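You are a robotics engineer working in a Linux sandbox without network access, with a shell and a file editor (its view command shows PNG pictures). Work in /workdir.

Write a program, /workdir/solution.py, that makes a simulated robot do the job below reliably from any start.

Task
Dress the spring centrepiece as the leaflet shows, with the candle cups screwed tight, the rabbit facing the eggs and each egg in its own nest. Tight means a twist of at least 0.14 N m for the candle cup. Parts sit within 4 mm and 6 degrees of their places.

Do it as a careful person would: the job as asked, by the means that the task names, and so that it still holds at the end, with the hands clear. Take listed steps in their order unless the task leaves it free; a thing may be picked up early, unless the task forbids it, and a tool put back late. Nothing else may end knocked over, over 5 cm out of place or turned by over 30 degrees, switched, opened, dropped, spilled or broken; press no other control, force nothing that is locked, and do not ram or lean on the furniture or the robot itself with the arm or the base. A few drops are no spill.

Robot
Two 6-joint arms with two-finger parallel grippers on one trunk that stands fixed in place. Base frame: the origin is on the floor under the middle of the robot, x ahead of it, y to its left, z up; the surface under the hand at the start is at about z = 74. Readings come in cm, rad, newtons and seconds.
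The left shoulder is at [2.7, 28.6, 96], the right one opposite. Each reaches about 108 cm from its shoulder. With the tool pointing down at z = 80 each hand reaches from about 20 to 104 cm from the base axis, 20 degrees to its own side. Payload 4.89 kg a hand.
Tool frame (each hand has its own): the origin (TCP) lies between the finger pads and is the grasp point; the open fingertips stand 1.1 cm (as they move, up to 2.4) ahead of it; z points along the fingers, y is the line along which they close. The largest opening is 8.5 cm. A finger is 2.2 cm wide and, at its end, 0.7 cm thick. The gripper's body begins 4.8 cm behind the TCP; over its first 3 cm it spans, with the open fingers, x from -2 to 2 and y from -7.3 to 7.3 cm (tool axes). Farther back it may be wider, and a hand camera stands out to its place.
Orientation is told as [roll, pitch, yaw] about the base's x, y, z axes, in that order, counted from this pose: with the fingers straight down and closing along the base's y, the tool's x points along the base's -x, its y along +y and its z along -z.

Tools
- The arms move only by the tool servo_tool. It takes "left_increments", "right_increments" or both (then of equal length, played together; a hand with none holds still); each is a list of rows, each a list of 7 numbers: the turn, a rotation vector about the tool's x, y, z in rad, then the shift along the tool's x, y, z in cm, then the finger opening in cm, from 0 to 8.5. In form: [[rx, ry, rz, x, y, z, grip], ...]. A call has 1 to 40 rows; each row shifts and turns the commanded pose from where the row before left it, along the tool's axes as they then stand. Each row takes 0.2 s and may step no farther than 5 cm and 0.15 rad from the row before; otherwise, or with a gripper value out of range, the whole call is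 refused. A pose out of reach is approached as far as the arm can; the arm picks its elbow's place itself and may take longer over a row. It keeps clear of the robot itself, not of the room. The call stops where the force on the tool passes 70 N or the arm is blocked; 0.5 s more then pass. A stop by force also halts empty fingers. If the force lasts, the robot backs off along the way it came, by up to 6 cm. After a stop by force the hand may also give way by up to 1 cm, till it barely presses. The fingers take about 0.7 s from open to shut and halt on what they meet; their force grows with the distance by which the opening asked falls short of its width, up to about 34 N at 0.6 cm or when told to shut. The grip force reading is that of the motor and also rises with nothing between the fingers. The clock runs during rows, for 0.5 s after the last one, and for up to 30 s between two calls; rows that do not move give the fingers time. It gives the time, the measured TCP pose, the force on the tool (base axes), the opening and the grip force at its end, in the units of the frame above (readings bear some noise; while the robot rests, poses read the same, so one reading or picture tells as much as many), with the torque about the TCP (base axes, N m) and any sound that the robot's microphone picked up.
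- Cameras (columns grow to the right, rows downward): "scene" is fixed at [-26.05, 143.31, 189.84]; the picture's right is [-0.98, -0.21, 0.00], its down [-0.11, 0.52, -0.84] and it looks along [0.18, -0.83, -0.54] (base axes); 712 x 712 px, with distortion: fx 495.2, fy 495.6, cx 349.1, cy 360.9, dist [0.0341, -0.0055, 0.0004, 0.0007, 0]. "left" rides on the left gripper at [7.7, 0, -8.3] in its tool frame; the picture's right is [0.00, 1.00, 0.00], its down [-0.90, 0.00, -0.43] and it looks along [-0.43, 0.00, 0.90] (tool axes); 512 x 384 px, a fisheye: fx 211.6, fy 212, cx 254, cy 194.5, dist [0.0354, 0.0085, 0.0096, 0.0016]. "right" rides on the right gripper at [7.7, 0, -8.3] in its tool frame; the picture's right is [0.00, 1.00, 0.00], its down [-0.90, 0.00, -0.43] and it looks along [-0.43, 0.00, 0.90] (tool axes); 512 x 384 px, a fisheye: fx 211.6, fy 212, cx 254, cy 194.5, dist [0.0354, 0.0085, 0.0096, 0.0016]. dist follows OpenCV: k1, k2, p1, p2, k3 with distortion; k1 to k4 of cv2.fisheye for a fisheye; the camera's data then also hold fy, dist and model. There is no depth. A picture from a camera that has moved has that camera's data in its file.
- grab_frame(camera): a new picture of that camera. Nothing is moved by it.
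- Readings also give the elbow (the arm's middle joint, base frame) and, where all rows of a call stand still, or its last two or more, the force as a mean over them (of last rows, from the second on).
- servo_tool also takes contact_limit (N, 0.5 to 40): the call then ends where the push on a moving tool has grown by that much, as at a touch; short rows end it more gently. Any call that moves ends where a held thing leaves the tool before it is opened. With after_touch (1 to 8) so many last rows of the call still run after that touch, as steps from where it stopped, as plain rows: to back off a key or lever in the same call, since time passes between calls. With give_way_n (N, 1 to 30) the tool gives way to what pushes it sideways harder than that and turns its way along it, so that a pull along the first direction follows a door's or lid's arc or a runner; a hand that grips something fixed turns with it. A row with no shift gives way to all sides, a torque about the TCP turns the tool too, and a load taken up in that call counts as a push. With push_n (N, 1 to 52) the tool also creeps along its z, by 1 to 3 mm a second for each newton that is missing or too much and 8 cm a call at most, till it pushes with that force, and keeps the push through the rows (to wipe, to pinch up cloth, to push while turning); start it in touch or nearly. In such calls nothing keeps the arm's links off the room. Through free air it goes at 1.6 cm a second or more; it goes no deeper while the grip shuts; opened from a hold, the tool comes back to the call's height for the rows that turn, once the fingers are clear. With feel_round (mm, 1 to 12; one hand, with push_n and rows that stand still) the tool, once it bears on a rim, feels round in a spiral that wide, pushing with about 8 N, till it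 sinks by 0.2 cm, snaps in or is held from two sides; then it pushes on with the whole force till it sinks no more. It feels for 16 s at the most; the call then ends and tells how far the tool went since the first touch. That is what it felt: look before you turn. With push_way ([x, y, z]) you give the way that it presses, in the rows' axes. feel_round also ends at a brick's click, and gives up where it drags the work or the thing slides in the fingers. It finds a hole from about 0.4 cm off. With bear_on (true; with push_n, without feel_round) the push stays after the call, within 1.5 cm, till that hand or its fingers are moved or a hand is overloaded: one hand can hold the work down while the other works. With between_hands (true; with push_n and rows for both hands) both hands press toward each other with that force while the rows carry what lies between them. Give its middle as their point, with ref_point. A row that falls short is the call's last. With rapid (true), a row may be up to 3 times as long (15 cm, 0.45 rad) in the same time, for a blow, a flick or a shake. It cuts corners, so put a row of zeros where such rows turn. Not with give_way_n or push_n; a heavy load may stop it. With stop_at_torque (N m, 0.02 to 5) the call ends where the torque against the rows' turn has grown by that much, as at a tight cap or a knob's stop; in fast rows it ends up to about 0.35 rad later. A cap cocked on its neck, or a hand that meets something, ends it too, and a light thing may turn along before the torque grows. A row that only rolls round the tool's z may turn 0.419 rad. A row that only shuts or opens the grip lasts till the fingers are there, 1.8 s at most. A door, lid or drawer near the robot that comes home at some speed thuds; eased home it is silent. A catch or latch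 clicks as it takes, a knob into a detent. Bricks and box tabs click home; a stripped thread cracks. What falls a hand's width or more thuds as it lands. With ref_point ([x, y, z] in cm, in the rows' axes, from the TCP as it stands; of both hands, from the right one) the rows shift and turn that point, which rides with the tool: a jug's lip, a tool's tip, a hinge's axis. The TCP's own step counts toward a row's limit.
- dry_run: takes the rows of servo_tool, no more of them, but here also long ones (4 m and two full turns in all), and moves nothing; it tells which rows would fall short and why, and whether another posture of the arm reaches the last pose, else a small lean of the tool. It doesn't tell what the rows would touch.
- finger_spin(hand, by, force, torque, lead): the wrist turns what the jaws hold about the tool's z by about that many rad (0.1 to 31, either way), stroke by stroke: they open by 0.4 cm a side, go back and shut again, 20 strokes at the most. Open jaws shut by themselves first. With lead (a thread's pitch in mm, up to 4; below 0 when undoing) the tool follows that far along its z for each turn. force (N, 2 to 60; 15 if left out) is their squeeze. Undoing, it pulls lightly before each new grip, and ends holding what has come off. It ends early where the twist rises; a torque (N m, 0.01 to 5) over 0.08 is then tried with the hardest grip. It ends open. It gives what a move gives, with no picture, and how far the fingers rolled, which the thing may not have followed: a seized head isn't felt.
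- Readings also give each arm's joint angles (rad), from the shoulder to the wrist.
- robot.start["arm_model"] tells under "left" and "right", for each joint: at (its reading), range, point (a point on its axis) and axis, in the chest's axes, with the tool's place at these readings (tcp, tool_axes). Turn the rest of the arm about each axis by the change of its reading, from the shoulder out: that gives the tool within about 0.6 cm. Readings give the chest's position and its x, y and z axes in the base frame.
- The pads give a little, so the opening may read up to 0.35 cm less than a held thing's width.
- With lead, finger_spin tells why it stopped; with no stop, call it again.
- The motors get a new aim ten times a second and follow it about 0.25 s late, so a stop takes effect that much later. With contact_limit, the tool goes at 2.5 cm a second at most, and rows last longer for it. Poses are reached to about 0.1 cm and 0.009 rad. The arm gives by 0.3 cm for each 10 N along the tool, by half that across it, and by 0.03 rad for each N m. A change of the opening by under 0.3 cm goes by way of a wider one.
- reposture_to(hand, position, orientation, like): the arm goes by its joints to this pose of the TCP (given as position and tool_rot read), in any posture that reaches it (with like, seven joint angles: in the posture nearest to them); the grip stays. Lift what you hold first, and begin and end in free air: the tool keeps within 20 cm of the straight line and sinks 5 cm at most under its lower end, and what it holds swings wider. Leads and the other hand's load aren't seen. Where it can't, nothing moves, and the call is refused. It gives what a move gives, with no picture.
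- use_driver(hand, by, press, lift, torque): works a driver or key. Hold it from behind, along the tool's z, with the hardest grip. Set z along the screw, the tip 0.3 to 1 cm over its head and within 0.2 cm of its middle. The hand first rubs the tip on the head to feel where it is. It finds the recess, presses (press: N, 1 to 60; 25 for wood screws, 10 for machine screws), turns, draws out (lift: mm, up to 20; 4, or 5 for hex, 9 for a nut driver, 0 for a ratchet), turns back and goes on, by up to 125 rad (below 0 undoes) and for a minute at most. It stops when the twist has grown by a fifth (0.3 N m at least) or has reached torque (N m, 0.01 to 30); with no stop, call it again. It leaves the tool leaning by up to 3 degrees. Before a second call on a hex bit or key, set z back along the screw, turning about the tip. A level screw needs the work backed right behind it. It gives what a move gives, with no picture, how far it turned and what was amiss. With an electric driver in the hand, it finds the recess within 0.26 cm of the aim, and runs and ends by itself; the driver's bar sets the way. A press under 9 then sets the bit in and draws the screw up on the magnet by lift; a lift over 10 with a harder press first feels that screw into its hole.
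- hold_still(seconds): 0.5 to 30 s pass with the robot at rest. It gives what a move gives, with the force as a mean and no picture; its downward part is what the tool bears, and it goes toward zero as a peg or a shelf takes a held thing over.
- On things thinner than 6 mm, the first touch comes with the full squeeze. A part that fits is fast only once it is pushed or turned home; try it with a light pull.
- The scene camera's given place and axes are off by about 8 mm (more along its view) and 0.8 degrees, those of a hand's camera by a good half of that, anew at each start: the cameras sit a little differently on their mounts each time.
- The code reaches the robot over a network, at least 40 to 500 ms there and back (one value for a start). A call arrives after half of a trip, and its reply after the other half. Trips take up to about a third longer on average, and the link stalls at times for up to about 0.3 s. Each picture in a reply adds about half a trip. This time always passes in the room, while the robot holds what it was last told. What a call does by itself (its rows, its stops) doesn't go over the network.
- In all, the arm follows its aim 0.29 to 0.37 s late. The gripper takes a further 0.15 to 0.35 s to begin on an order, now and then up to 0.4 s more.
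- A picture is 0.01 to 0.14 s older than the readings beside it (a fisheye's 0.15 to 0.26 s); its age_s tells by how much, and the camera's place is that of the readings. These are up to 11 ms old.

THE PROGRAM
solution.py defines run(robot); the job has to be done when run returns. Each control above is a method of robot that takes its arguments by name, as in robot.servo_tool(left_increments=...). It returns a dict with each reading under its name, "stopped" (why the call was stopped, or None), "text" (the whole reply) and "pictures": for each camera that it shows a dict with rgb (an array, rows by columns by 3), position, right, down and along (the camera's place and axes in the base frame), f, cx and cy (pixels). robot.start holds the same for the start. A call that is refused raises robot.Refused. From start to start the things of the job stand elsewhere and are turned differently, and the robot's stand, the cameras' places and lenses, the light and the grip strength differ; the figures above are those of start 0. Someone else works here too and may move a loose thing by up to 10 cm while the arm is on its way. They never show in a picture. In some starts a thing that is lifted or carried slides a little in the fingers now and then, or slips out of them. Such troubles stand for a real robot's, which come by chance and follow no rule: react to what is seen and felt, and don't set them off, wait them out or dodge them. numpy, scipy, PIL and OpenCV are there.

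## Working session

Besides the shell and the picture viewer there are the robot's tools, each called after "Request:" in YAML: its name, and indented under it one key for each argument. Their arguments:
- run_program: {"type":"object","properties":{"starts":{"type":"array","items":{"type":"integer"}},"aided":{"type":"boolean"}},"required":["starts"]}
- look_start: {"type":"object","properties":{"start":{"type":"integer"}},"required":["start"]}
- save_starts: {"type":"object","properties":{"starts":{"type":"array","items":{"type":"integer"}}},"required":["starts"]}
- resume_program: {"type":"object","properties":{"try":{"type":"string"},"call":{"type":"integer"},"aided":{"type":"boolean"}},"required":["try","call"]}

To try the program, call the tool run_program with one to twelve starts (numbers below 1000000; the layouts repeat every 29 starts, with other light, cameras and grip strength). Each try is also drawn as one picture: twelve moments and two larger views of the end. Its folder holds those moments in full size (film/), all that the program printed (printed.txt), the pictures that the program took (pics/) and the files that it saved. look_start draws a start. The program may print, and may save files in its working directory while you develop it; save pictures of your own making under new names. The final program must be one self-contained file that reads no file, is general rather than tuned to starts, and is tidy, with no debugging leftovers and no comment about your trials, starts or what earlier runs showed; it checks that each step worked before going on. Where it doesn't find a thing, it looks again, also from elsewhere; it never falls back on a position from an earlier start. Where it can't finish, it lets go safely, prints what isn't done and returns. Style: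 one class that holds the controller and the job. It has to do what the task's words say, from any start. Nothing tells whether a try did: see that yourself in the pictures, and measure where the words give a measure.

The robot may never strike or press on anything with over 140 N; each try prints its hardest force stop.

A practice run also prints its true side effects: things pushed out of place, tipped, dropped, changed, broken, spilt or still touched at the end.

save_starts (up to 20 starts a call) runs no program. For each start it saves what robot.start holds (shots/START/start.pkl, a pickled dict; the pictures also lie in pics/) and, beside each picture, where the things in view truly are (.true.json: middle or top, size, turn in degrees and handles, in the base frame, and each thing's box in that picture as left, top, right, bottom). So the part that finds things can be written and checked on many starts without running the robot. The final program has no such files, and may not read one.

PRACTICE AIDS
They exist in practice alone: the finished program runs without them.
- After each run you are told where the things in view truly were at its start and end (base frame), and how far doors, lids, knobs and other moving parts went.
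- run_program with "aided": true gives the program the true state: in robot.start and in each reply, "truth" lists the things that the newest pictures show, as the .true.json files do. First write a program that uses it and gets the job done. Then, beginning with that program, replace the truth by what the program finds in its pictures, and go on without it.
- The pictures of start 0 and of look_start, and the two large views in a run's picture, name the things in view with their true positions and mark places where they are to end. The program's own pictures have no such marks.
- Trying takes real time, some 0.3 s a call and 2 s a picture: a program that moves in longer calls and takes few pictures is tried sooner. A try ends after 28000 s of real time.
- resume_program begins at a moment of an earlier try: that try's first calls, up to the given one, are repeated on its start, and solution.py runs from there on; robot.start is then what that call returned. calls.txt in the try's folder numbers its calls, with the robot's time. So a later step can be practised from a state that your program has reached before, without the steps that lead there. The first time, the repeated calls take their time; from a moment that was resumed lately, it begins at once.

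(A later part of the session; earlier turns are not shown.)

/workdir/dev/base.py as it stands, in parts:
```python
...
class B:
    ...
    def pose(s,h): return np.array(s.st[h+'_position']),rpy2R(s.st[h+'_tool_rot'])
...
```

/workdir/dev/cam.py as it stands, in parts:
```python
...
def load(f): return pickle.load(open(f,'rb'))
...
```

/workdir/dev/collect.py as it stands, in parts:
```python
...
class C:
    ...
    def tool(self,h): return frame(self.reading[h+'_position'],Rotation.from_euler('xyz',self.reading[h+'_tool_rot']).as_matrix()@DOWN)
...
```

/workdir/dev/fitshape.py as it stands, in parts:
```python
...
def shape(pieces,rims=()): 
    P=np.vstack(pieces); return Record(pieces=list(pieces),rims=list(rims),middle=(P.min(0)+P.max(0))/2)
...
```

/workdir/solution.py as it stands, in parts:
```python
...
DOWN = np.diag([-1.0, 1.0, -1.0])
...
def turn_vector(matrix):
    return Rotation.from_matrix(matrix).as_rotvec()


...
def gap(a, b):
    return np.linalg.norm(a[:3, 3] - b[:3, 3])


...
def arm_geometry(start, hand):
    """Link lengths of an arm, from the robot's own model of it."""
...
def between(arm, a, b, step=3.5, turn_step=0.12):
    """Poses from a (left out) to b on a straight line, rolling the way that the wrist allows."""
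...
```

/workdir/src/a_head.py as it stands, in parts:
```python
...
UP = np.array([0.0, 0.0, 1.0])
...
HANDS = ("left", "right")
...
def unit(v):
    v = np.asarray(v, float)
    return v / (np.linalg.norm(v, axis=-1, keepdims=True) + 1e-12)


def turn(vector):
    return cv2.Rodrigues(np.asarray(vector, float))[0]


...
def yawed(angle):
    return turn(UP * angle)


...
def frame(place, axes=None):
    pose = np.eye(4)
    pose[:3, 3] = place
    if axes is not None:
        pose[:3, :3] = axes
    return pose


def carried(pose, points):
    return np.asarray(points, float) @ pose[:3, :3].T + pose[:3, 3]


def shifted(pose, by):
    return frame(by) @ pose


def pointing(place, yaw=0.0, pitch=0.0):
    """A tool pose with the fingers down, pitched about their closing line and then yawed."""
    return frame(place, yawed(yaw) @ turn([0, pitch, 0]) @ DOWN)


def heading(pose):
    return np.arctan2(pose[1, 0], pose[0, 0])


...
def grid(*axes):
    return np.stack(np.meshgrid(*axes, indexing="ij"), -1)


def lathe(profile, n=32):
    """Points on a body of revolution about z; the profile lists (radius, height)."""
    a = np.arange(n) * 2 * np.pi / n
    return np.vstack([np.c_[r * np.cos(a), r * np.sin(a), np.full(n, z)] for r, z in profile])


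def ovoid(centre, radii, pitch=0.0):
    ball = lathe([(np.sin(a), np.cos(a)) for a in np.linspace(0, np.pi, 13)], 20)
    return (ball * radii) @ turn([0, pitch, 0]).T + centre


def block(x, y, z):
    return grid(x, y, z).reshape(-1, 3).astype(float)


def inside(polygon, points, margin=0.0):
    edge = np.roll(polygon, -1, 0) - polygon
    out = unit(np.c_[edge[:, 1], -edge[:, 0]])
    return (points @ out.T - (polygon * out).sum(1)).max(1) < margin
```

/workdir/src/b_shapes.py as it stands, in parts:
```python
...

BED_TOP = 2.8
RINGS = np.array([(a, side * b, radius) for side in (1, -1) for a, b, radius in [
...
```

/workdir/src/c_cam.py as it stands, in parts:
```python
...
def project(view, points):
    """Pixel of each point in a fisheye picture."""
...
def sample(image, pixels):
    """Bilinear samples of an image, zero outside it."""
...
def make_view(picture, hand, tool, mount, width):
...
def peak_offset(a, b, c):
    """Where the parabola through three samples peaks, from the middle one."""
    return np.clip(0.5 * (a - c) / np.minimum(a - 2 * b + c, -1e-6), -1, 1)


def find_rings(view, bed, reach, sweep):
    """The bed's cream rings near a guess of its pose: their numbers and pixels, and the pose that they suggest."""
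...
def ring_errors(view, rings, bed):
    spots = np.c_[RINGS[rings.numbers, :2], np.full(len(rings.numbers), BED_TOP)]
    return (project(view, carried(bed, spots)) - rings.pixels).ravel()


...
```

```bash
cd /workdir && cat > dev/lib.py <<'E'
import pickle,glob,os,sys,time
ROOT='/workdir'
for f in sorted(glob.glob(ROOT+'/src/[a-r]_*.py')): exec(compile(open(f).read(),f,'exec'))
np.set_printoptions(precision=2,suppress=True,linewidth=170)
def dataset(s):
    return pickle.load(open(sorted(glob.glob(f'{ROOT}/runs/0[01][0-9]_start{s}/data.pkl'))[-1],'rb'))
def truth(d):
    T={}
    for e in d:
        t=e['truth']; t=t['things'] if isinstance(t,dict) else t
        for x in t or []: T[(x['name'],tuple(x['centre']))]=x
    return list(T.values())
E
cat > dev/t_cal.py <<'E'
exec(open('/workdir/dev/lib.py').read())
def nudged(pose,d): return pose@frame(d[:3],turn(d[3:6]))
for s in range(13):
    d=dataset(s); tb=[t for t in truth(d) if 'bed' in t['name']][0]
    bed0=frame([*tb['centre'][:2],74],yawed(np.radians(tb['yaw']+90)))
    out=[]
    for h in HANDS:
        vs=[make_view(e['pic'],h,e['tool'],e['mount'],e['width']) for e in d if e['hand']==h]
        m0=[e['mount'] for e in d if e['hand']==h][0]
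        rs=[find_rings(v,bed0,1.5,0.036) for v in vs]
        def res(p):
            bed=frame([*(bed0[:3,3]+p[6:9])],bed0[:3,:3]@yawed(p[9])); e=[]
            for v,r in zip(vs,rs):
                v.pose=v.tool@nudged(m0,p)
                if len(r.numbers)>3: e.append(ring_errors(v,r,bed))
            return np.concatenate(e)
        f=least_squares(res,np.zeros(10),loss='soft_l1',f_scale=.3); p=f.x
        print(s,h[0],[len(r.numbers) for r in rs],'rms %.2f'%np.sqrt(np.mean(f.fun**2)),'mount',p[:3],p[3:6]*100,'bed',p[6:9],'%.2f'%np.degrees(p[9]))
E
time python dev/t_cal.py
```

```text
0 l [13, 9, 15, 17, 10, 14, 12, 13] rms 0.19 mount [ 0.07  0.13 -0.5 ] [-0.32  0.23 -0.97] bed [0.   0.02 0.04] -0.26
0 r [16, 9, 18, 17, 15, 16, 17, 18] rms 0.13 mount [ 0.17 -0.32  0.19] [-0.49  0.36 -0.09] bed [ 0.02  0.03 -0.02] -0.29
1 l [14, 9, 17, 17, 15, 17, 17, 14] rms 0.15 mount [-0.18 -0.47  0.2 ] [-0.59 -0.26  0.32] bed [-0.02 -0.02 -0.02] 0.36
1 r [14, 7, 18, 16, 13, 16, 14, 12] rms 0.12 mount [ 0.08 -0.32  0.28] [-0.39  0.29 -0.67] bed [-0.03 -0.01  0.12] 0.31
2 l [15, 8, 17, 17, 17, 17, 17, 16] rms 0.14 mount [-0.29  0.45  0.05] [ 0.18 -0.18  0.83] bed [-0.01 -0.04  0.07] -0.05
2 r [15, 10, 18, 17, 12, 17, 17, 17] rms 0.11 mount [-0.24 -0.04 -0.41] [-0.14 -0.44  0.63] bed [ 0.03 -0.03 -0.07] -0.06
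3 l [12, 10, 13, 17, 11, 11, 9, 11] rms 0.16 mount [ 0.36  0.03 -0.62] [-0.56  0.47 -0.5 ] bed [-0.01  0.02  0.03] 0.01
3 r [7, 7, 9, 11, 9, 15, 11, 12] rms 0.12 mount [-0.42 -0.33 -0.45] [-1.7   1.18  0.78] bed [-0.01  0.01  0.02] 0.02
4 l [15, 8, 18, 17, 17, 17, 17, 17] rms 0.18 mount [0.18 0.26 0.37] [-0.22 -0.15 -0.2 ] bed [ 0.01 -0.01  0.  ] 0.02
4 r [11, 10, 15, 17, 15, 17, 17, 17] rms 0.13 mount [-0.37 -0.08 -0.38] [ 0.19 -0.35 -0.36] bed [ 0.01 -0.01  0.06] -0.12
5 l [13, 9, 13, 16, 13, 15, 9, 4] rms 0.18 mount [ 0.48  0.52 -0.24] [-0.97  0.45 -0.42] bed [-0.02  0.    0.02] -0.38
5 r [15, 8, 19, 17, 15, 16, 17, 18] rms 0.12 mount [0.25 0.1  0.29] [-0.49  0.51 -0.44] bed [-0.01 -0.    0.01] -0.34
6 l [13, 9, 14, 17, 13, 15, 13, 11] rms 0.11 mount [ 0.21 -0.4   0.2 ] [0.57 0.17 0.47] bed [ 0.03  0.03 -0.03] 0.41
6 r [14, 10, 18, 17, 14, 17, 16, 14] rms 0.12 mount [-0.05 -0.28  0.23] [ 0.05 -0.65  1.09] bed [0.01 0.04 0.05] 0.33
7 l [12, 10, 15, 17, 15, 16, 17, 17] rms 0.13 mount [-0.18 -0.08 -0.43] [ 0.17 -0.61 -0.44] bed [-0.03  0.    0.06] -0.18
7 r [10, 10, 16, 17, 16, 16, 17, 17] rms 0.14 mount [-0.25  0.02 -0.24] [-0.39 -0.05 -0.46] bed [-0.02 -0.    0.03] -0.20
8 l [8, 7, 11, 10, 4, 6, 4, 4] rms 0.13 mount [ 0.2   0.39 -1.12] [-0.24 -0.01 -0.56] bed [ 0.02 -0.01  0.14] 0.40
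8 r [15, 9, 18, 17, 15, 17, 16, 17] rms 0.14 mount [ 0.04 -0.61 -0.4 ] [0.19 0.04 0.27] bed [0.04 0.03 0.05] 0.36
9 l [14, 9, 18, 17, 15, 16, 17, 17] rms 0.14 mount [ 0.1  -0.02  0.14] [-0.  -0.2 -0.5] bed [ 0.01 -0.03  0.  ] 0.07
9 r [13, 10, 13, 17, 10, 16, 12, 6] rms 0.14 mount [-0.26 -0.57  0.25] [0.4  0.69 0.5 ] bed [ 0.01 -0.02  0.05] 0.06
10 l [10, 5, 10, 13, 6, 6, 6, 5] rms 0.13 mount [-0.21 -0.18  0.68] [ 0.34  0.45 -0.08] bed [0.02 0.   0.1 ] 0.02
10 r [16, 9, 19, 17, 14, 17, 17, 18] rms 0.14 mount [ 0.03 -0.12 -0.01] [-0.08  0.82 -0.66] bed [ 0.02 -0.02  0.05] 0.06
11 l [14, 11, 18, 17, 16, 17, 17, 17] rms 0.19 mount [-0.12  0.28  0.17] [ 0.24 -0.49  0.67] bed [-0.04  0.05  0.  ] -0.40
11 r [16, 9, 19, 17, 15, 17, 17, 17] rms 0.11 mount [ 0.22  0.31 -0.  ] [-0.14 -0.19 -0.24] bed [-0.03  0.04  0.05] -0.40
12 l [10, 10, 17, 17, 14, 13, 17, 12] rms 0.18 mount [ 0.15  0.15 -0.53] [ 0.28 -0.71  0.59] bed [0.   0.05 0.04] 0.25
12 r [14, 7, 19, 17, 16, 17, 17, 18] rms 0.14 mount [-0.4  -0.39  0.04] [-0.47 -0.3  -0.92] bed [0.   0.05 0.02] 0.29
real	0m34.532s
user	0m34.510s
sys	0m0.908s
```

```bash
cd /workdir && python - <<'E'
import re
s=open('src/a_head.py').read()
s=s.replace('''def pointing(''','''def nudged(pose, step):
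    """The pose shifted and turned in its own axes."""
    return pose @ frame(step[:3], turn(step[3:6]))


def pointing(''')
open('src/a_head.py','w').write(s)
E
cat >> dev/lib.py <<'E'
def calibrated(s):
    f=f'{ROOT}/dev/cache/cal{s}.pkl'; d=dataset(s)
    if not os.path.exists(f):
        os.makedirs(ROOT+'/dev/cache',exist_ok=True)
        tb=[t for t in truth(d) if 'bed' in t['name']][0]
        bed0=frame([*tb['centre'][:2],74],yawed(np.radians(tb['yaw']+90)))
        vs=[make_view(e['pic'],e['hand'],e['tool'],e['mount'],e['width']) for e in d]
        m0={e['hand']:e['mount'] for e in d}
        rs=[find_rings(v,bed0,1.5,0.036) for v in vs]
        def un(p): return {h:nudged(m0[h],p[6*i:6*i+6]) for i,h in enumerate(HANDS)},frame(bed0[:3,3]+[p[12],p[13],0],bed0[:3,:3]@yawed(p[14]))
        def res(p):
            m,bed=un(p); e=[]
            for v,r in zip(vs,rs):
                v.pose=v.tool@m[v.hand]
                if len(r.numbers)>3: e.append(ring_errors(v,r,bed))
            return np.concatenate(e)
        pickle.dump(un(least_squares(res,np.zeros(15),loss='soft_l1',f_scale=.3).x),open(f,'wb'))
    m,bed=pickle.load(open(f,'rb'))
    vs=[make_view(e['pic'],e['hand'],e['tool'],m[e['hand']],e['width']) for e in d]
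    for v,e in zip(vs,d): v.tag=e['tag']
    return vs,bed,truth(d),m
def tile(ims,n,name='a'):
    ims=list(ims)
    while len(ims)%n: ims.append(ims[0]*0)
    cv2.imwrite(f'{ROOT}/dev/{name}.png',np.clip(np.vstack([np.hstack(ims[i:i+n]) for i in range(0,len(ims),n)]),0,255).astype(np.uint8)[...,::-1])
E
sed -i 's/BED_TOP = 2.8$/BED_TOP = 2.83/' src/b_shapes.py
cat > dev/t_mos.py <<'E'
exec(open('/workdir/dev/lib.py').read())
ims=[]
for s in range(12):
    vs,bed,T,m=calibrated(s)
    P=grid(np.arange(125,30,-.25),np.arange(80,-80,-.25),[74.])[:,:,0]
    best=np.zeros(P.shape[:2]); im=np.zeros(P.shape)
    for v in vs:
        if v.tag!='survey': continue
        px=project(v,P); w=(sample(v.free,px)>.99)*unit(v.pose[:3,3]-P)[...,2]
        k=w>best; im[k]=sample(v.rgb,px)[k]; best=np.maximum(best,w)
    im=np.ascontiguousarray(im); cv2.putText(im,str(s),(5,20),0,.7,(255,255,0),2)
    for x in range(40,121,10):
        for y in range(-70,71,10): cv2.circle(im,(int((80-y)*4),int((125-x)*4)),1,(0,255,255),-1)
    ims.append(im)
tile(ims,3)
E
time python dev/t_mos.py
```

```text
real	0m49.028s
user	0m49.024s
sys	0m1.631s
```

View /workdir/dev/a.png

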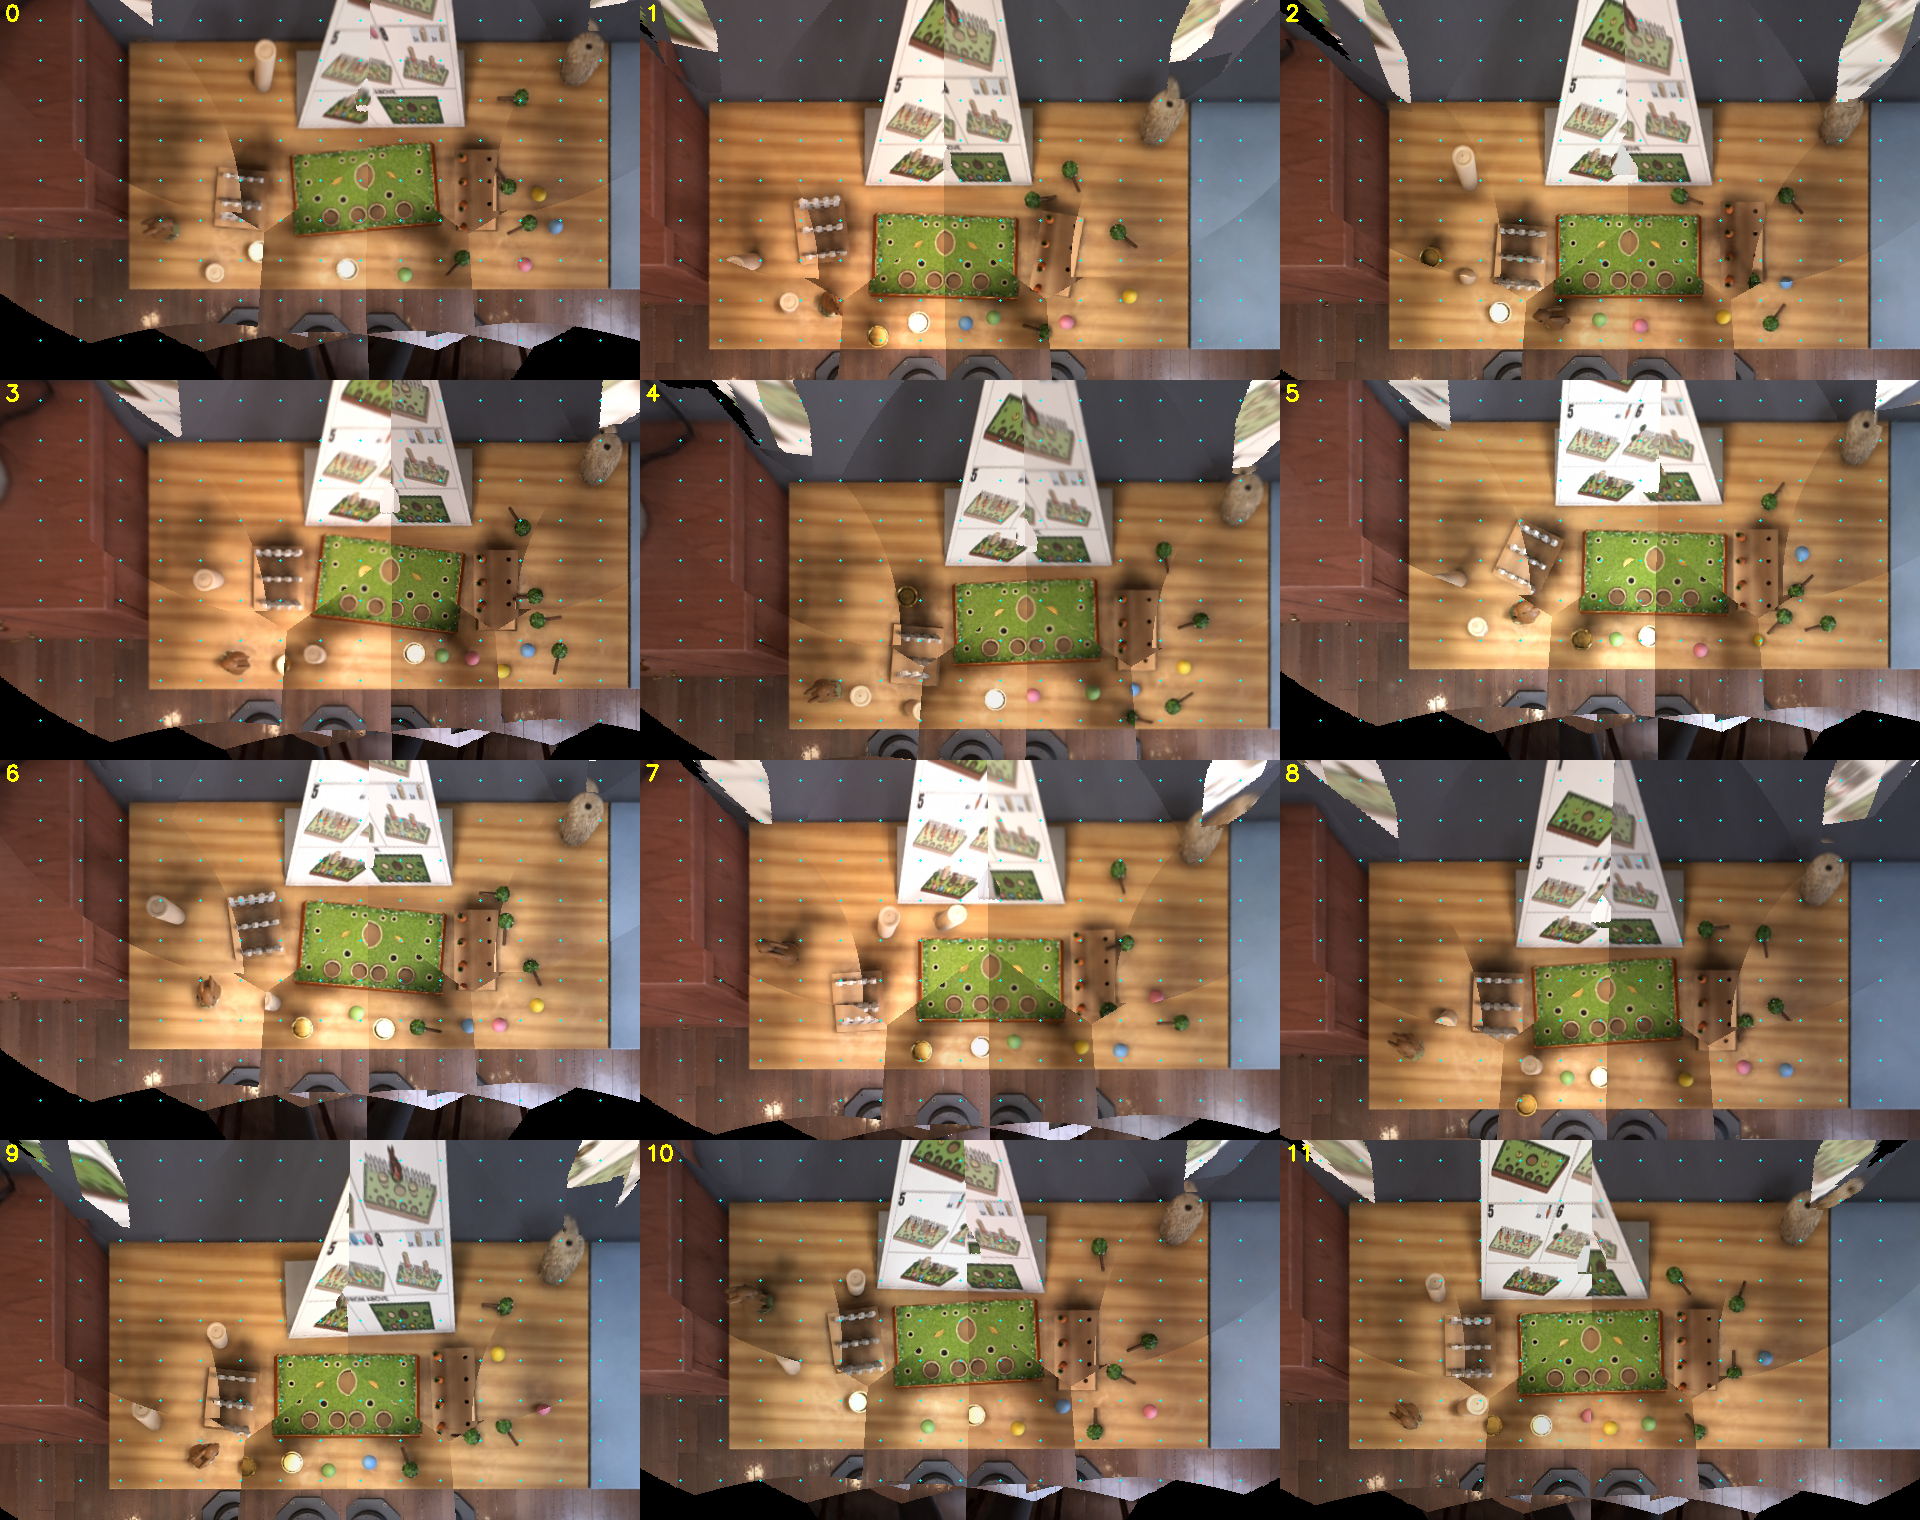

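```bash
cd /workdir && cat > dev/t_stud.py <<'E'
exec(open('/workdir/dev/lib.py').read())
ims=[]
for s in (1,9):
  vs,bed,T,m=calibrated(s)
  for side in (1,-1):
    for v in [v for v in vs if v.tag=='cal'][:8:2]:
        P=grid(np.arange(5.2,-.8,-.025),side*8+np.arange(3,-3,-.025),[BED_TOP])[:,:,0]
        im=np.ascontiguousarray(sample(v.rgb,project(v,carried(bed,P))))
        e=carried(np.linalg.inv(bed),v.pose[:3,3])
        for z in (BED_TOP,4.1):
            p=np.array([2.2,side*8,z]); q=e+(p-e)*(e[2]-BED_TOP)/(e[2]-z)
            cv2.circle(im,(int((side*8+3-q[1])*40),int((5.2-q[0])*40)),1,(255,0,0),-1)
        cv2.circle(im,(120,120),66,(0,255,255),1)
        ims.append(im)
tile(ims,8)
E
python dev/t_stud.py
```

```text
(no output)
```

View /workdir/dev/a.png

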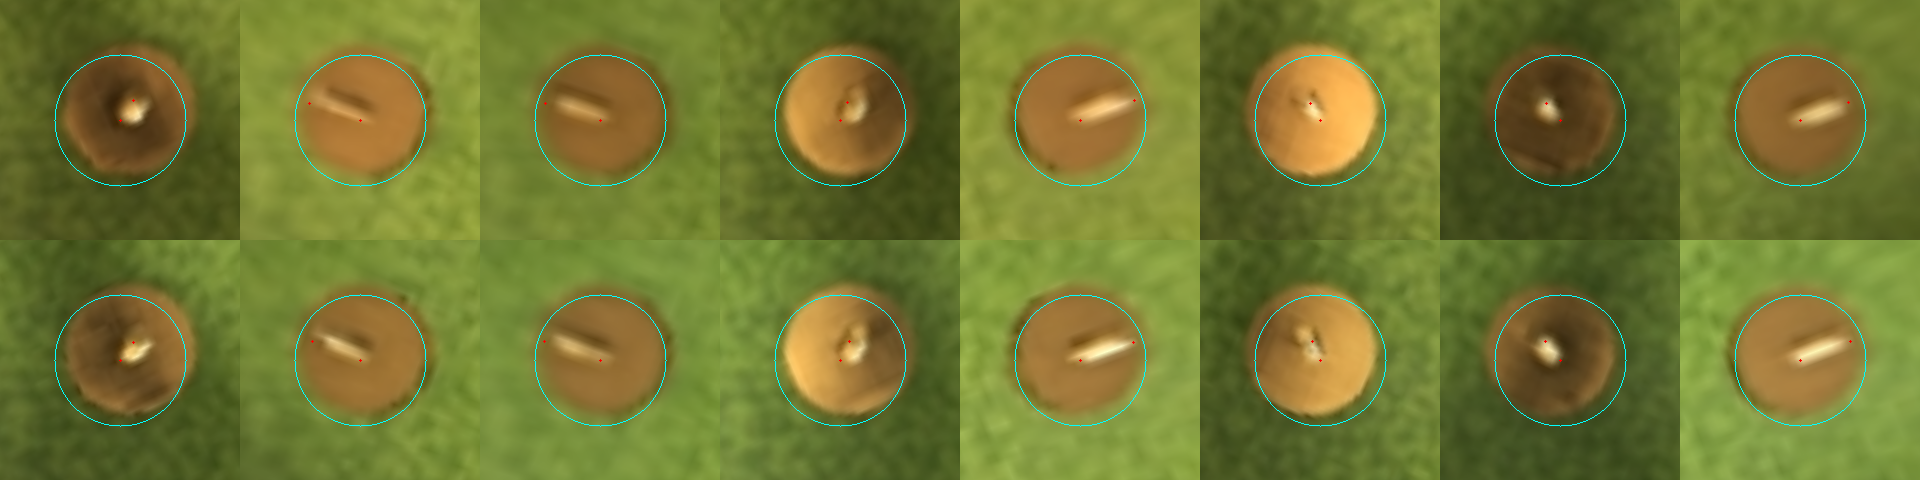

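```bash
cd /workdir && cat > src/b_shapes2.py <<'E'
# ---------------------------------------------------------------- the parts

def shape(pieces, rims=()):
    """A part as convex pieces in its own frame: origin at its lowest point, z up as it stands in the bed."""
    cloud = np.vstack(pieces)
    middle = (cloud.min(0) + cloud.max(0)) / 2
    return Record(pieces=pieces, rims=list(rims), middle=middle, radius=np.linalg.norm(cloud - middle, axis=1).max())


def rabbit_pieces():
    pair = lambda x, y, z, radii, pitch: [ovoid([x, s * y, z], radii, pitch) for s in (1, -1)]
    body = [lathe([(2.73, 0), (2.73, 1.17)]), ovoid([-0.94, 0, 3.61], [2.73, 2.21, 2.48]),
            ovoid([0.22, 0, 5.91], [1.67, 1.62, 2.42], 0.1), ovoid([-3.64, 0, 2.42], [0.61, 0.64, 0.66]),
            *pair(-1.12, 1.64, 2.88, [1.92, 1.11, 1.62], 0.05), *pair(1.78, 0.73, 4.68, [0.45, 0.37, 1.37], -0.25)]
    head = [ovoid([0.74, 0, 8.34], [1.79, 1.42, 1.59]), ovoid([2.0, 0, 8.18], [0.89, 0.75, 0.72]),
            *pair(-1.41, 0.92, 8.68, [1.93, 0.47, 0.7], -0.26)]
    return body + [carried(frame([0, -0.08, 0], yawed(0.34)), piece) for piece in head]


def fence_pieces():
    picket = np.vstack([block([-0.25, 0.25], [-0.6, 0.6], [1.6, 6.7]), block([-0.25, 0.25], [0], [7.4])])
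    return ([picket + [0, y, 0] for y in (-4.2, -2.1, 0, 2.1, 4.2)]
            + [block([-0.4, 0.4], [-5, 5], [z, z + 0.8]) for z in (2.6, 5.1)]
            + [lathe([(0.32, 0), (0.32, 1.7)], 12) + [0, y, 0] for y in (-4.2, 4.2)])


EGG = shape([lathe([(0.57, 0), (1.04, 0.3), (1.47, 0.8), (1.63, 1.4), (1.68, 2), (1.63, 2.6), (1.48, 3.2),
                    (1.22, 3.8), (0.87, 4.3), (0.38, 4.6), (0.05, 4.7)])])
BALL = shape([ovoid([0, 0, 5.8], 1.85), lathe([(0.4, 0), (0.4, 4.2)], 12)])
CARROT = shape([lathe([(0.3, 0), (0.9, 4.6), (0.8, 5.0)], 16), lathe([(0.35, 5), (0.7, 7.0)], 12)])
CUP = shape([lathe([(2.55, 1.0), (2.55, 2.95)]), lathe([(1.4, 0), (1.4, 1.0)])], [lathe([(2.2, 2.95)])])
TALL = shape([lathe([(2.0, 0), (2.0, 10.5)])])
SHORT = shape([lathe([(2.0, 0), (2.0, 7.0)])])
RABBIT = shape(rabbit_pieces())
FENCE = shape(fence_pieces())


E
cat > src/d_fit.py <<'E'
# ---------------------------------------------------------------- outlines

def outline(body, pose, eye, step=0.3):
    """Points on a part's outline as seen from the eye, and the outline's normals, in the base frame."""
    eye = (eye - pose[:3, 3]) @ pose[:3, :3]
    depth = np.linalg.norm(body.middle - eye)
    look = (body.middle - eye) / depth
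    across = unit(np.cross(look, [0.31, 0.57, 0.76]))
    plane = np.array([across, np.cross(look, across)]).T
    flatten = lambda p: (p - eye) @ plane * depth / ((p - eye) @ look)[:, None]
    hulls = []
    for piece in body.pieces + body.rims:
        flat = flatten(piece)
        order = cv2.convexHull(flat.astype(np.float32), returnPoints=False)[:, 0]
        hulls.append((piece[order], flat[order]))
    points, normals = [], []
    for i, (solid, flat) in enumerate(hulls):
        following = np.roll(solid, -1, 0)
        length = np.linalg.norm(np.roll(flat, -1, 0) - flat, axis=1)
        run = np.r_[0, np.cumsum(length)]
        n = max(4, int(run[-1] / step))
        at = (np.arange(n) + 0.5) * run[-1] / n
        j = np.searchsorted(run, at) - 1
        spots = solid[j] + (following - solid)[j] * ((at - run[j]) / length[j])[:, None]
        keep = np.ones(n, bool)
        for k in range(len(body.pieces) if i < len(body.pieces) else 0):
            if k != i and len(hulls[k][1]) > 2:
                keep &= ~inside(hulls[k][1], flatten(spots), 0.05)
        points.append(spots[keep])
        normals.append(unit(np.cross(following - eye, solid - eye))[j[keep]])
    return carried(pose, np.vstack(points)), np.vstack(normals) @ pose[:3, :3].T


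def find_edges(view, points, normals, reach):
    """For each outline point: how far out along its normal the picture has an edge, how clear it is, and px per cm."""
    pixels = project(view, points)
    way = (project(view, points + 0.02 * normals) - pixels) / 0.02
    scale = np.linalg.norm(way, axis=1)
    span = max(2.0, reach * np.median(scale))
    t = np.arange(-int(2 * span) - 3, int(2 * span) + 4) / 2
    line = sample(view.edges, pixels[:, None] + t[:, None] * unit(way)[:, None])
    jump = np.linalg.norm(line[:, 4:] - line[:, :-4], axis=2)
    t = t[2:-2]
    peak = (jump[:, 1:-1] >= jump[:, 2:]) & (jump[:, 1:-1] > jump[:, :-2])
    merit = np.sqrt(jump[:, 1:-1]) * peak * np.exp(-0.5 * (t[1:-1] / span * 1.3) ** 2)
    k = merit.argmax(1) + 1
    a, b, c = (jump[np.arange(len(k)), k + i] for i in (-1, 0, 1))
    clear = np.clip((b - 0.03) / 0.12, 0, 1) * (merit.max(1) > 0)
    return (t[k] + 0.5 * peak_offset(a, b, c)) / scale, clear, scale


def fit(body, pose, views, slack, reaches=(0.8, 0.5, 0.3, 0.2, 0.15), masks=None, floor=-np.inf, axes=np.eye(3)):
    """Fit a part's outline to pictures. slack: how far it may shift along and turn about the axes, from the pose."""
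    moved = np.zeros(6)
    result = Record(pose=pose, score=0.0, seen=0.0, spread=np.array(slack, float))
    for reach in reaches:
        middle = carried(pose, body.middle)
        normal, pull = np.diag(1 / np.square(slack)), -moved / np.square(slack)
        hits = shown = 0.0
        for view, mask in zip(views, masks or [view.free for view in views]):
            points, normals = outline(body, pose, view.pose[:3, 3])
            visible = (sample(mask, project(view, points)) > 0.99) & (points[:, 2] > floor)
            if visible.sum() < 6:
                continue
            out, clear, scale = find_edges(view, points[visible], normals[visible], reach)
            rows = np.c_[normals @ axes, np.cross(points - middle, normals) @ axes][visible]
            noise = np.hypot(0.6 / scale, 0.06)
            weight = clear / (1 + (out / np.maximum(noise, 0.5 * reach)) ** 2) ** 2 / noise ** 2 / 3
            normal, pull = normal + rows.T @ (rows * weight[:, None]), pull + rows.T @ (weight * out)
            hits += (clear * np.exp(-0.5 * (out / (1.5 * noise)) ** 2)).sum() / len(points)
            shown += visible.mean()
        step = np.linalg.solve(normal, pull)
        moved += step
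        pose = frame(middle + axes @ step[:3], turn(axes @ step[3:])) @ shifted(pose, -middle)
        result = Record(pose=pose, score=hits / max(shown, 0.3), seen=shown,
                        spread=np.sqrt(np.diag(np.linalg.inv(normal))))
    return result


E
cat >> dev/lib.py <<'E'
STAND=[2,2,1e-3,1e-3,1e-3,1.]; FREE=[2,2,2,.5,.5,.5]
def crop(v,body,pose,half=None,size=240,others=()):
    c=carried(pose,body.middle); e=v.pose[:3,3]; l=unit(c-e); half=half or body.radius+1
    r=unit(np.cross(l,UP+[.01,0,0])); dn=np.cross(l,r)
    g=grid(*[np.linspace(-half,half,size)]*2); im=np.ascontiguousarray(sample(v.rgb,project(v,c+g[...,:1]*dn+g[...,1:]*r)))
    for b,p in [(body,pose),*others]:
        pts,n=outline(b,p,e,.2); q=e+(pts-e)*(np.linalg.norm(c-e)/((pts-e)@l))[:,None]-c
        for a in q: cv2.circle(im,(int(round((a@r/half+1)*(size-1)/2)),int(round((a@dn/half+1)*(size-1)/2))),0,(0,255,255),-1)
    return im
def nearest(vs,p,n=4):
    ok=[v for v in vs if sample(v.free,project(v,np.array([p]*2)))[0]>.99]
    return sorted(ok,key=lambda v:np.linalg.norm(v.pose[:3,3]-p))[:n]
E
cat > dev/t_fit.py <<'E'
exec(open('/workdir/dev/lib.py').read())
for s in (1,9,4):
  vs,bed,T,m=calibrated(s)
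  for side in (1,-1):
    best=[]
    for r in (1.55,1.6,1.65,1.7):
        D=shape([lathe([(r,0),(r,.01)])]); f=fit(D,bed@frame([2.4,side*7.85,2.9]),[v for v in vs if v.tag=='cal'],[1,1,1,1e-3,1e-3,1e-3],(.4,.3,.2,.15,.15))
        best.append((f.score,r,carried(np.linalg.inv(bed),f.pose[:3,3])))
    print(s,max(best,key=lambda b:b[0]))
vs,bed,T,m=calibrated(1); print(bed[:3,3],np.degrees(heading(bed)))
ims=[]
for body,p,yaw in [(CUP,(44.3,10.8),0),(CUP,(41.2,20.7),0),(RABBIT,(48.6,32.85),3.06),(TALL,(59.85,51.5),0),(SHORT,(48.86,42.98),0),(EGG,(44.2,-1.7),0)]:
    pose=frame([*p,74],yawed(yaw)); n=nearest(vs,pose[:3,3]); t=time.time(); f=fit(body,pose,n,STAND)
    print(f.pose[:3,3],np.degrees(heading(f.pose)),f.score,f.seen,f.spread,time.time()-t); ims+=[crop(v,body,f.pose) for v in (n*2)[:4]]
for t in T:
    if 'ball' in t['name']: print(t)
tile(ims,8)
E
python dev/t_fit.py
```

```text
1 (np.float64(0.9696270240099392), 1.65, array([2.42, 7.81, 2.92]))
1 (np.float64(0.9571814984930826), 1.65, array([ 2.4 , -7.8 ,  2.94]))
9 (np.float64(0.9691673596282866), 1.6, array([2.4 , 7.79, 2.97]))
9 (np.float64(0.9547215106891336), 1.6, array([ 2.39, -7.8 ,  2.97]))
4 (np.float64(0.961531150805322), 1.65, array([2.4 , 7.8 , 2.95]))
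4 (np.float64(0.957934741023985), 1.65, array([ 2.41, -7.81,  2.93]))
[60.67  3.88 74.  ] -1.6679286857442155
[44.27 10.71 74.  ] 0.6930167937317723 0.7519227417253062 3.519230769230769 [0.02 0.02 0.   0.   0.   0.09] 0.07350420951843262
[41.06 20.47 74.  ] 4.623717843024732 0.6389655728006521 3.606060606060606 [0.03 0.03 0.   0.   0.   0.14] 0.07207202911376953
[48.62 32.9  74.  ] 175.37589818410146 0.8991426748340932 2.459265630817145 [0.02 0.03 0.   0.   0.   0.02] 0.5841147899627686
[59.92 51.49 74.  ] 3.3439813972757624 0.8041321951685113 2.5593971631205674 [0.03 0.03 0.   0.   0.   0.18] 0.04481172561645508
[48.88 42.98 74.  ] 5.001894422228182 0.7355093184815331 3.5277777777777777 [0.03 0.03 0.   0.   0.   0.21] 0.04976391792297363
[44.2  -1.67 74.  ] -24.299767056788873 0.9487234390675238 3.7142857142857144 [0.02 0.02 0.   0.   0.   0.17] 0.05043935775756836
{'name': 'boxwood ball', 'centre': [65.7, -40.6, 75.8], 'size': [3.6, 3.6, 7.6], 'yaw': 141.0, 'tilt': 90, 'foot_top_z': [74.0, 77.6]}
{'name': 'boxwood ball', 'centre': [42.7, -18.9, 75.8], 'size': [3.6, 3.6, 7.6], 'yaw': -15.0, 'tilt': 90, 'foot_top_z': [74.0, 77.6]}
{'name': 'boxwood ball', 'centre': [80.0, -28.0, 75.8], 'size': [3.6, 3.6, 7.6], 'yaw': 113.0, 'tilt': 90, 'foot_top_z': [74.0, 77.6]}
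{'name': 'boxwood ball', 'centre': [74.9, -20.3, 75.8], 'size': [3.6, 3.6, 7.6], 'yaw': -172.0, 'tilt': 90, 'foot_top_z': [74.0, 77.6]}
```

View /workdir/dev/a.png

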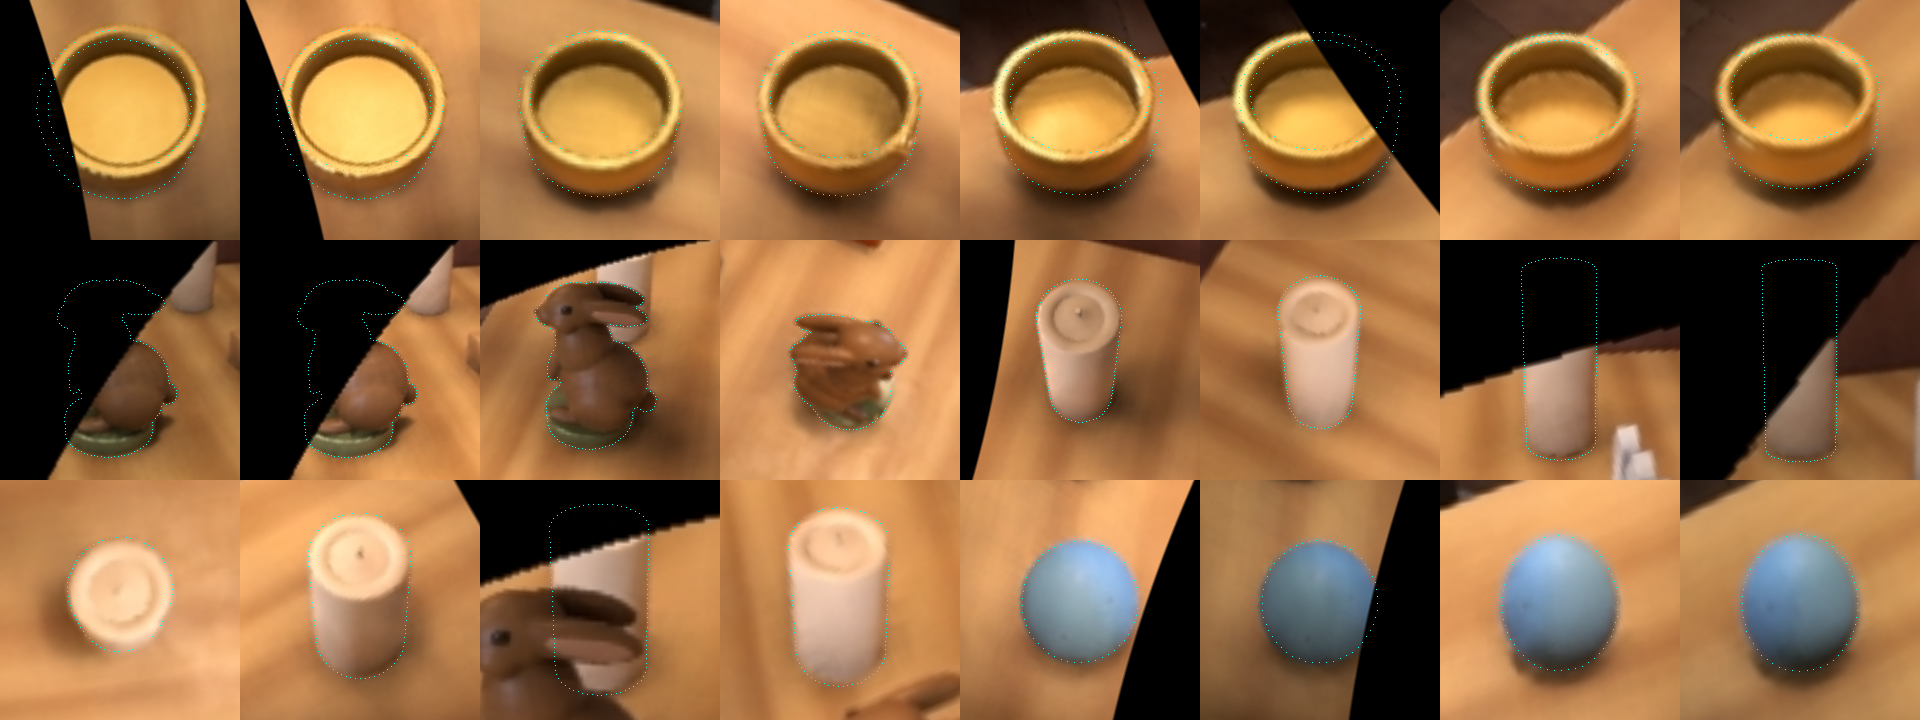

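```bash
cd /workdir && mv src/b_shapes2.py src/b_things.py && cat > dev/xbase.py <<'E'
import pickle
np.set_printoptions(precision=2,suppress=True,linewidth=170)
class X:
    def __init__(self,robot):
        self.robot=robot; self.reading=dict(robot.start); st=robot.start
        self.arms=ARMS; self.aim={h:self.tool(h) for h in HANDS}; self.grip={h:(8.5 if st[h+'_grasp_force']<3 else 0.) for h in HANDS}; self.data=[]
    def tool(self,h): return frame(self.reading[h+'_position'],Rotation.from_euler('xyz',self.reading[h+'_tool_rot']).as_matrix()@DOWN)
    def call(self,name,**k):
        r=getattr(self.robot,name)(**k); self.reading.update(r); return r
    def say(self,h,tag):
        r=self.reading; print(tag,h[0],r['t'],np.array(r[h+'_position']),np.array(r[h+'_tool_rot'])*57.3,'F',r[h+'_wrist_force'],'M',r[h+'_moment'],'w',r[h+'_width'],r[h+'_grasp_force'],r['stopped'] or '')
    def go(self,h,to,step=3.5,quiet=True,**k):
        rows=[];a=self.aim[h]
        for b in between(self.arms[h],a,to,step):
            d=np.linalg.inv(a)@b; rows.append([*map(float,turn_vector(d[:3,:3])),*map(float,d[:3,3]),self.grip[h]]); a=b
        self.aim[h]=to
        for i in range(0,len(rows),40):
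            r=self.call('servo_tool',**{h+'_increments':rows[i:i+40]},**k)
            if r['stopped']: self.aim[h]=self.tool(h); break
        if not quiet or r['stopped'] or gap(self.tool(h),to)>.4: self.say(h,'go')
        return r
    def settle(self,h,to,n=3):
        for i in range(n):
            e=to@np.linalg.inv(self.tool(h)); d=to[:3,3]-self.tool(h)[:3,3]
            print(' settle',d,turn_vector(e[:3,:3])*57.3)
            if np.abs(d).max()<.035 or i==n-1: break
            self.go(h,shifted(self.aim[h],d))
    def shut(self,h,g):
        self.grip[h]=g; self.call('servo_tool',**{h+'_increments':[[0,0,0,0,0,0,g]]}); self.say(h,'grip')
    def still(self,h,n=3,**k):
        r=self.call('servo_tool',**{h+'_increments':[[0,0,0,0,0,0,self.grip[h]]]*n},**k); self.aim[h]=self.tool(h); self.say(h,'still'); return r
    def look(self,h,tag=''):
        self.call('hold_still',seconds=0.5); r=self.robot.grab_frame(camera=h)
        self.data.append(dict(pic=r['pictures'][h],hand=h,tool=self.tool(h),tools={k:self.tool(k) for k in HANDS},width=self.reading[h+'_width'],tag=tag,truth=r.get('truth')))
        pickle.dump(self.data,open('x.pkl','wb'))
E
cat > dev/mkx.sh <<'E'
#!/bin/bash
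cd /workdir
python - <<'P' > /tmp/arms.py
exec(open('/workdir/dev/lib.py').read())
st=pickle.load(open('/workdir/shots/1/start.pkl','rb'))
print('from numpy import array\nnamespace=Record\nARMS='+repr({h:Record(**{k:(float(v) if np.ndim(v)==0 else np.round(v,2)) for k,v in vars(arm_geometry(st,h)).items()}) for h in HANDS}))
P
cat src/[a-e]_*.py /tmp/arms.py dev/xbase.py $1 > solution.py
E
chmod +x dev/mkx.sh
cat > dev/x1.py <<'E'
BED=frame([60.67,3.88,74],yawed(np.radians(-1.668)))
def run(robot):
    c=X(robot); L,R='left','right'
    c.go(R,pointing([55,-25,100]))
    c.go(L,pointing([44.27,10.71,100])); c.go(L,pointing([44.27,10.71,83])); c.look(L,'pre')
    c.grip[L]=7; c.go(L,pointing([44.27,10.71,76.9]),1.5,quiet=False,contact_limit=8); c.shut(L,0); c.look(L,'held')
    c.go(L,pointing([44.27,10.71,90]),quiet=False); c.look(L,'held')
    c.go(L,frame([50,5,90],turn([-.9,0,0])@DOWN),quiet=False)
    c.go(R,pointing([58,-10,92],1.57+3.14*0,0)); c.look(R,'under')
    c.go(R,pointing([57,-11,94],0,0)); c.look(R,'under')
    c.go(R,frame([57,-8,88],turn([.6,0,0])@DOWN)); c.look(R,'under')
    c.go(L,frame([50,5,90],turn([-.3,0,0])@DOWN),quiet=False); c.look(R,'side')
    c.go(L,pointing([50,5,90]),quiet=False); c.look(R,'side')
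    c.go(R,pointing([68,-8,90]))
    p=carried(BED,[2.4,7.8,0]); c.go(L,pointing([p[0],p[1],90])); to=pointing([p[0],p[1],82.2]); c.go(L,to); c.settle(L,to,4); c.look(L,'over'); c.look(R,'over')
    c.go(L,shifted(c.aim[L],[0,0,-3]),.3,quiet=False,contact_limit=4); c.look(R,'touch')
    r=c.still(L,push_n=8,feel_round=4); print(r['text'][:400]); c.look(R,'felt')
    r=c.call('finger_spin',hand=L,by=12,force=15,torque=.2,lead=1.0); print(r['text'][:900]); c.say(L,'spin'); c.look(R,'spun')
E
dev/mkx.sh dev/x1.py; cat /tmp/arms.py
```

```text
from numpy import array
namespace=Record
ARMS={'left': namespace(root=array([ 6.  , 41.98, 96.02]), offset=-13.395931922493245, upper=42.49823350837342, fore=39.19922342673476, wrist=10.003300000000007, tool=24.209928899993262), 'right': namespace(root=array([  6.  , -42.02,  96.02]), offset=13.394342847316636, upper=42.503391561870885, fore=39.20222724332074, wrist=9.995849999999999, tool=24.199379996131206)}
```

Request:
run_program:
  starts: [1]
  aided: true

```text
start 1: the program ran to its end; ended at 104 s after 47 calls; force stops 0; side effects: none; picture: runs/011_start1/film.png
truly, at the start (base frame, cm): moss bed middle [60.7, 3.9, 76.0], turned -92.0 degrees; picket fence middle [61.9, 34.1, 78.7], turned -83.0 degrees; picket fence middle [67.4, 34.8, 78.7], turned -83.0 degrees; picket fence middle [72.8, 35.4, 78.7], turned -83.0 degrees; wooden carrot middle [54.1, -19.8, 78.5], turned -100.0 degrees; boxwood ball middle [65.7, -40.6, 75.8], turned 141.0 degrees; wooden carrot middle [59.2, -20.7, 78.5], turned -100.0 degrees; boxwood ball middle [42.7, -18.9, 75.8], turned -15.0 degrees; wooden carrot middle [64.4, -21.6, 78.5], turned -100.0 degrees; boxwood ball middle [80.0, -28.0, 75.8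], turned 113.0 degrees; wooden carrot middle [69.5, -22.5, 78.5], turned -100.0 degrees; boxwood ball middle [74.9, -20.3, 75.8], turned -172.0 degrees; wooden egg middle [44.6, -27.0, 76.4], turned 99.0 degrees; wooden egg middle [44.2, -1.7, 76.4], turned 167.0 degrees; wooden egg middle [50.7, -41.9, 76.4], turned -119.0 degrees; wooden egg middle [45.5, -8.2, 76.4], turned -89.0 degrees
truly, at the end (base frame, cm): moss bed middle [60.7, 3.9, 76.0], turned -92.0 degrees; picket fence middle [61.9, 34.1, 78.7], turned -83.0 degrees; picket fence middle [67.4, 34.8, 78.7], turned -83.0 degrees; picket fence middle [72.8, 35.4, 78.7], turned -83.0 degrees; wooden carrot middle [54.1, -19.8, 78.5], turned -100.0 degrees; boxwood ball middle [65.7, -40.6, 75.8], turned 141.0 degrees; wooden carrot middle [59.2, -20.7, 78.5], turned -100.0 degrees; boxwood ball middle [42.7, -18.9, 75.8], turned -15.0 degrees; wooden carrot middle [64.4, -21.6, 78.5], turned -100.0 degrees; boxwood ball middle [80.0, -28.0, 75.8], turned 113.0 degrees; wooden carrot middle [69.5, -22.5, 78.5], turned -100.0 degrees; boxwood ball middle [74.9, -20.3, 75.8], turned -172.0 degrees; wooden egg middle [44.6, -27.0, 76.4], turned 99.0 degrees; wooden egg middle [44.2, -1.7, 76.4], turned 167.0 degrees; wooden egg middle [50.7, -41.9, 76.4], turned -119.0 degrees; wooden egg middle [45.5, -8.2, 76.4], turned -89.0 degrees
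 [44.29 10.76 76.85] [ 0.    0.   -0.11] F [-0.4, -0.7, 0.4] M [0.06, 0.0, 0.02] w 5.0 27.6 
go l 15.9 [44.23 10.79 90.01] [0.   0.11 0.  ] F [0.2, -0.4, -0.8] M [0.0, 0.02, 0.02] w 5.0 28.2 
go l 19.6 [50.06  5.06 90.  ] [-51.68  -0.23  -0.17] F [-0.1, -1.0, 0.3] M [0.03, -0.01, -0.01] w 5.0 27.6 
go l 34.0 [50.08  5.06 89.99] [-17.3    0.17  -0.11] F [-0.3, 0.0, -1.6] M [0.04, 0.01, -0.01] w 5.0 27.7 
go l 36.6 [50.06  4.97 90.03] [ 0.11  0.11 -0.23] F [0.5, 1.3, 0.5] M [-0.01, 0.01, 0.02] w 5.0 27.8 
 settle [-0.12  0.07  0.05] [-0.   -0.11  0.23]
 settle [ 0.06 -0.04  0.04] [-0.   -0.11  0.11]
 settle [-0.02 -0.05 -0.05] [-0.   -0.11  0.23]
 settle [ 0.09  0.06 -0.01] [-0.   -0.11  0.23]
go l 50.4 [63.21 11.58 80.18] [ 0.    0.   -0.23] F [-0.8, 0.0, 0.2] M [0.04, -0.01, 0.01] w 5.0 27.9 stopped in row 9 (left hand): the force on the tool changed by as much as was asked; the commanded pose now lies on the row's line, as far along as the tool got
still l 57.8 [63.21 11.58 80.16] [ 0.11 -0.11 -0.11] F [-0.1, 1.3, -0.2] M [0.04, -0.09, 0.01] w 5.0 27.9 stopped in row 3 (left hand): it sank and bears again, or is held from two sides; the commanded pose is now the measured one
t: 57.8
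left_position: [63.21, 11.58, 80.16]
left_tool_rot: [0.002, -0.002, -0.002]
left_wrist_force: [-0.1, 1.3, -0.2]
left_mean force: [-0.97, 0.88, 7.02]
left_moment: [0.04, -0.09, 0.01]
left_width: 5.0
left_grasp_force: 27.9
left_joint angles: [0.281, 0.613, 0.0, 1.698, 2.311, 1.573, 0.279]
left_elbow: [29.31, 34.51, 130.47]
right_position: [67.96, -7.94, 89.99]
right_tool_rot: [0.002, -0.005,
t: 102.5
left_position: [63.28, 11.61, 80.01]
left_tool_rot: [0.014, 0.004, -2.564]
left_wrist_force: [0.1, 0.2, 0.7]
left_mean force: [-0.08, -0.02, -0.06]
left_moment: [0.01, 0.02, 0.0]
left_width: 7.43
left_grasp_force: 0.1
left_joint angles: [0.278, 0.611, 0.0, 1.709, 2.334, 1.564, -2.286]
left_elbow: [29.81, 34.66, 130.48]
right_position: [67.96, -7.93, 89.99]
right_tool_rot: [0.002, -0.005, 0.004]
right_wrist_force: [0.4, -0.1, -0.4]
right_mean force: [-0.07, 0.0, 0.26]
right_moment: [-0.01, -0.04, 0.02]
right_width: 8.55
right_grasp_force: 0.0
right_joint angles: [0.312, 0.599, 0.0, 1.419, 2.023, 1.571, 0.309]
right_elbow: [28.55, -34.03, 131.0]
chest position: [0.0, -0.02, 96.02]
chest axes: [[1.0, 0.0, 0.0], [0.0, 1.0, 0.0], [0.0, 0.0, 1.0]]
fingers rolled: 12.008
strokes: 5
spin l 102.5 [63.28 11.61 80.01] [   0.8     0.23 -146.92] F [0.1, 0.2, 0.7] M [0.01, 0.02, 0.0] w 7.43 0.1
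```

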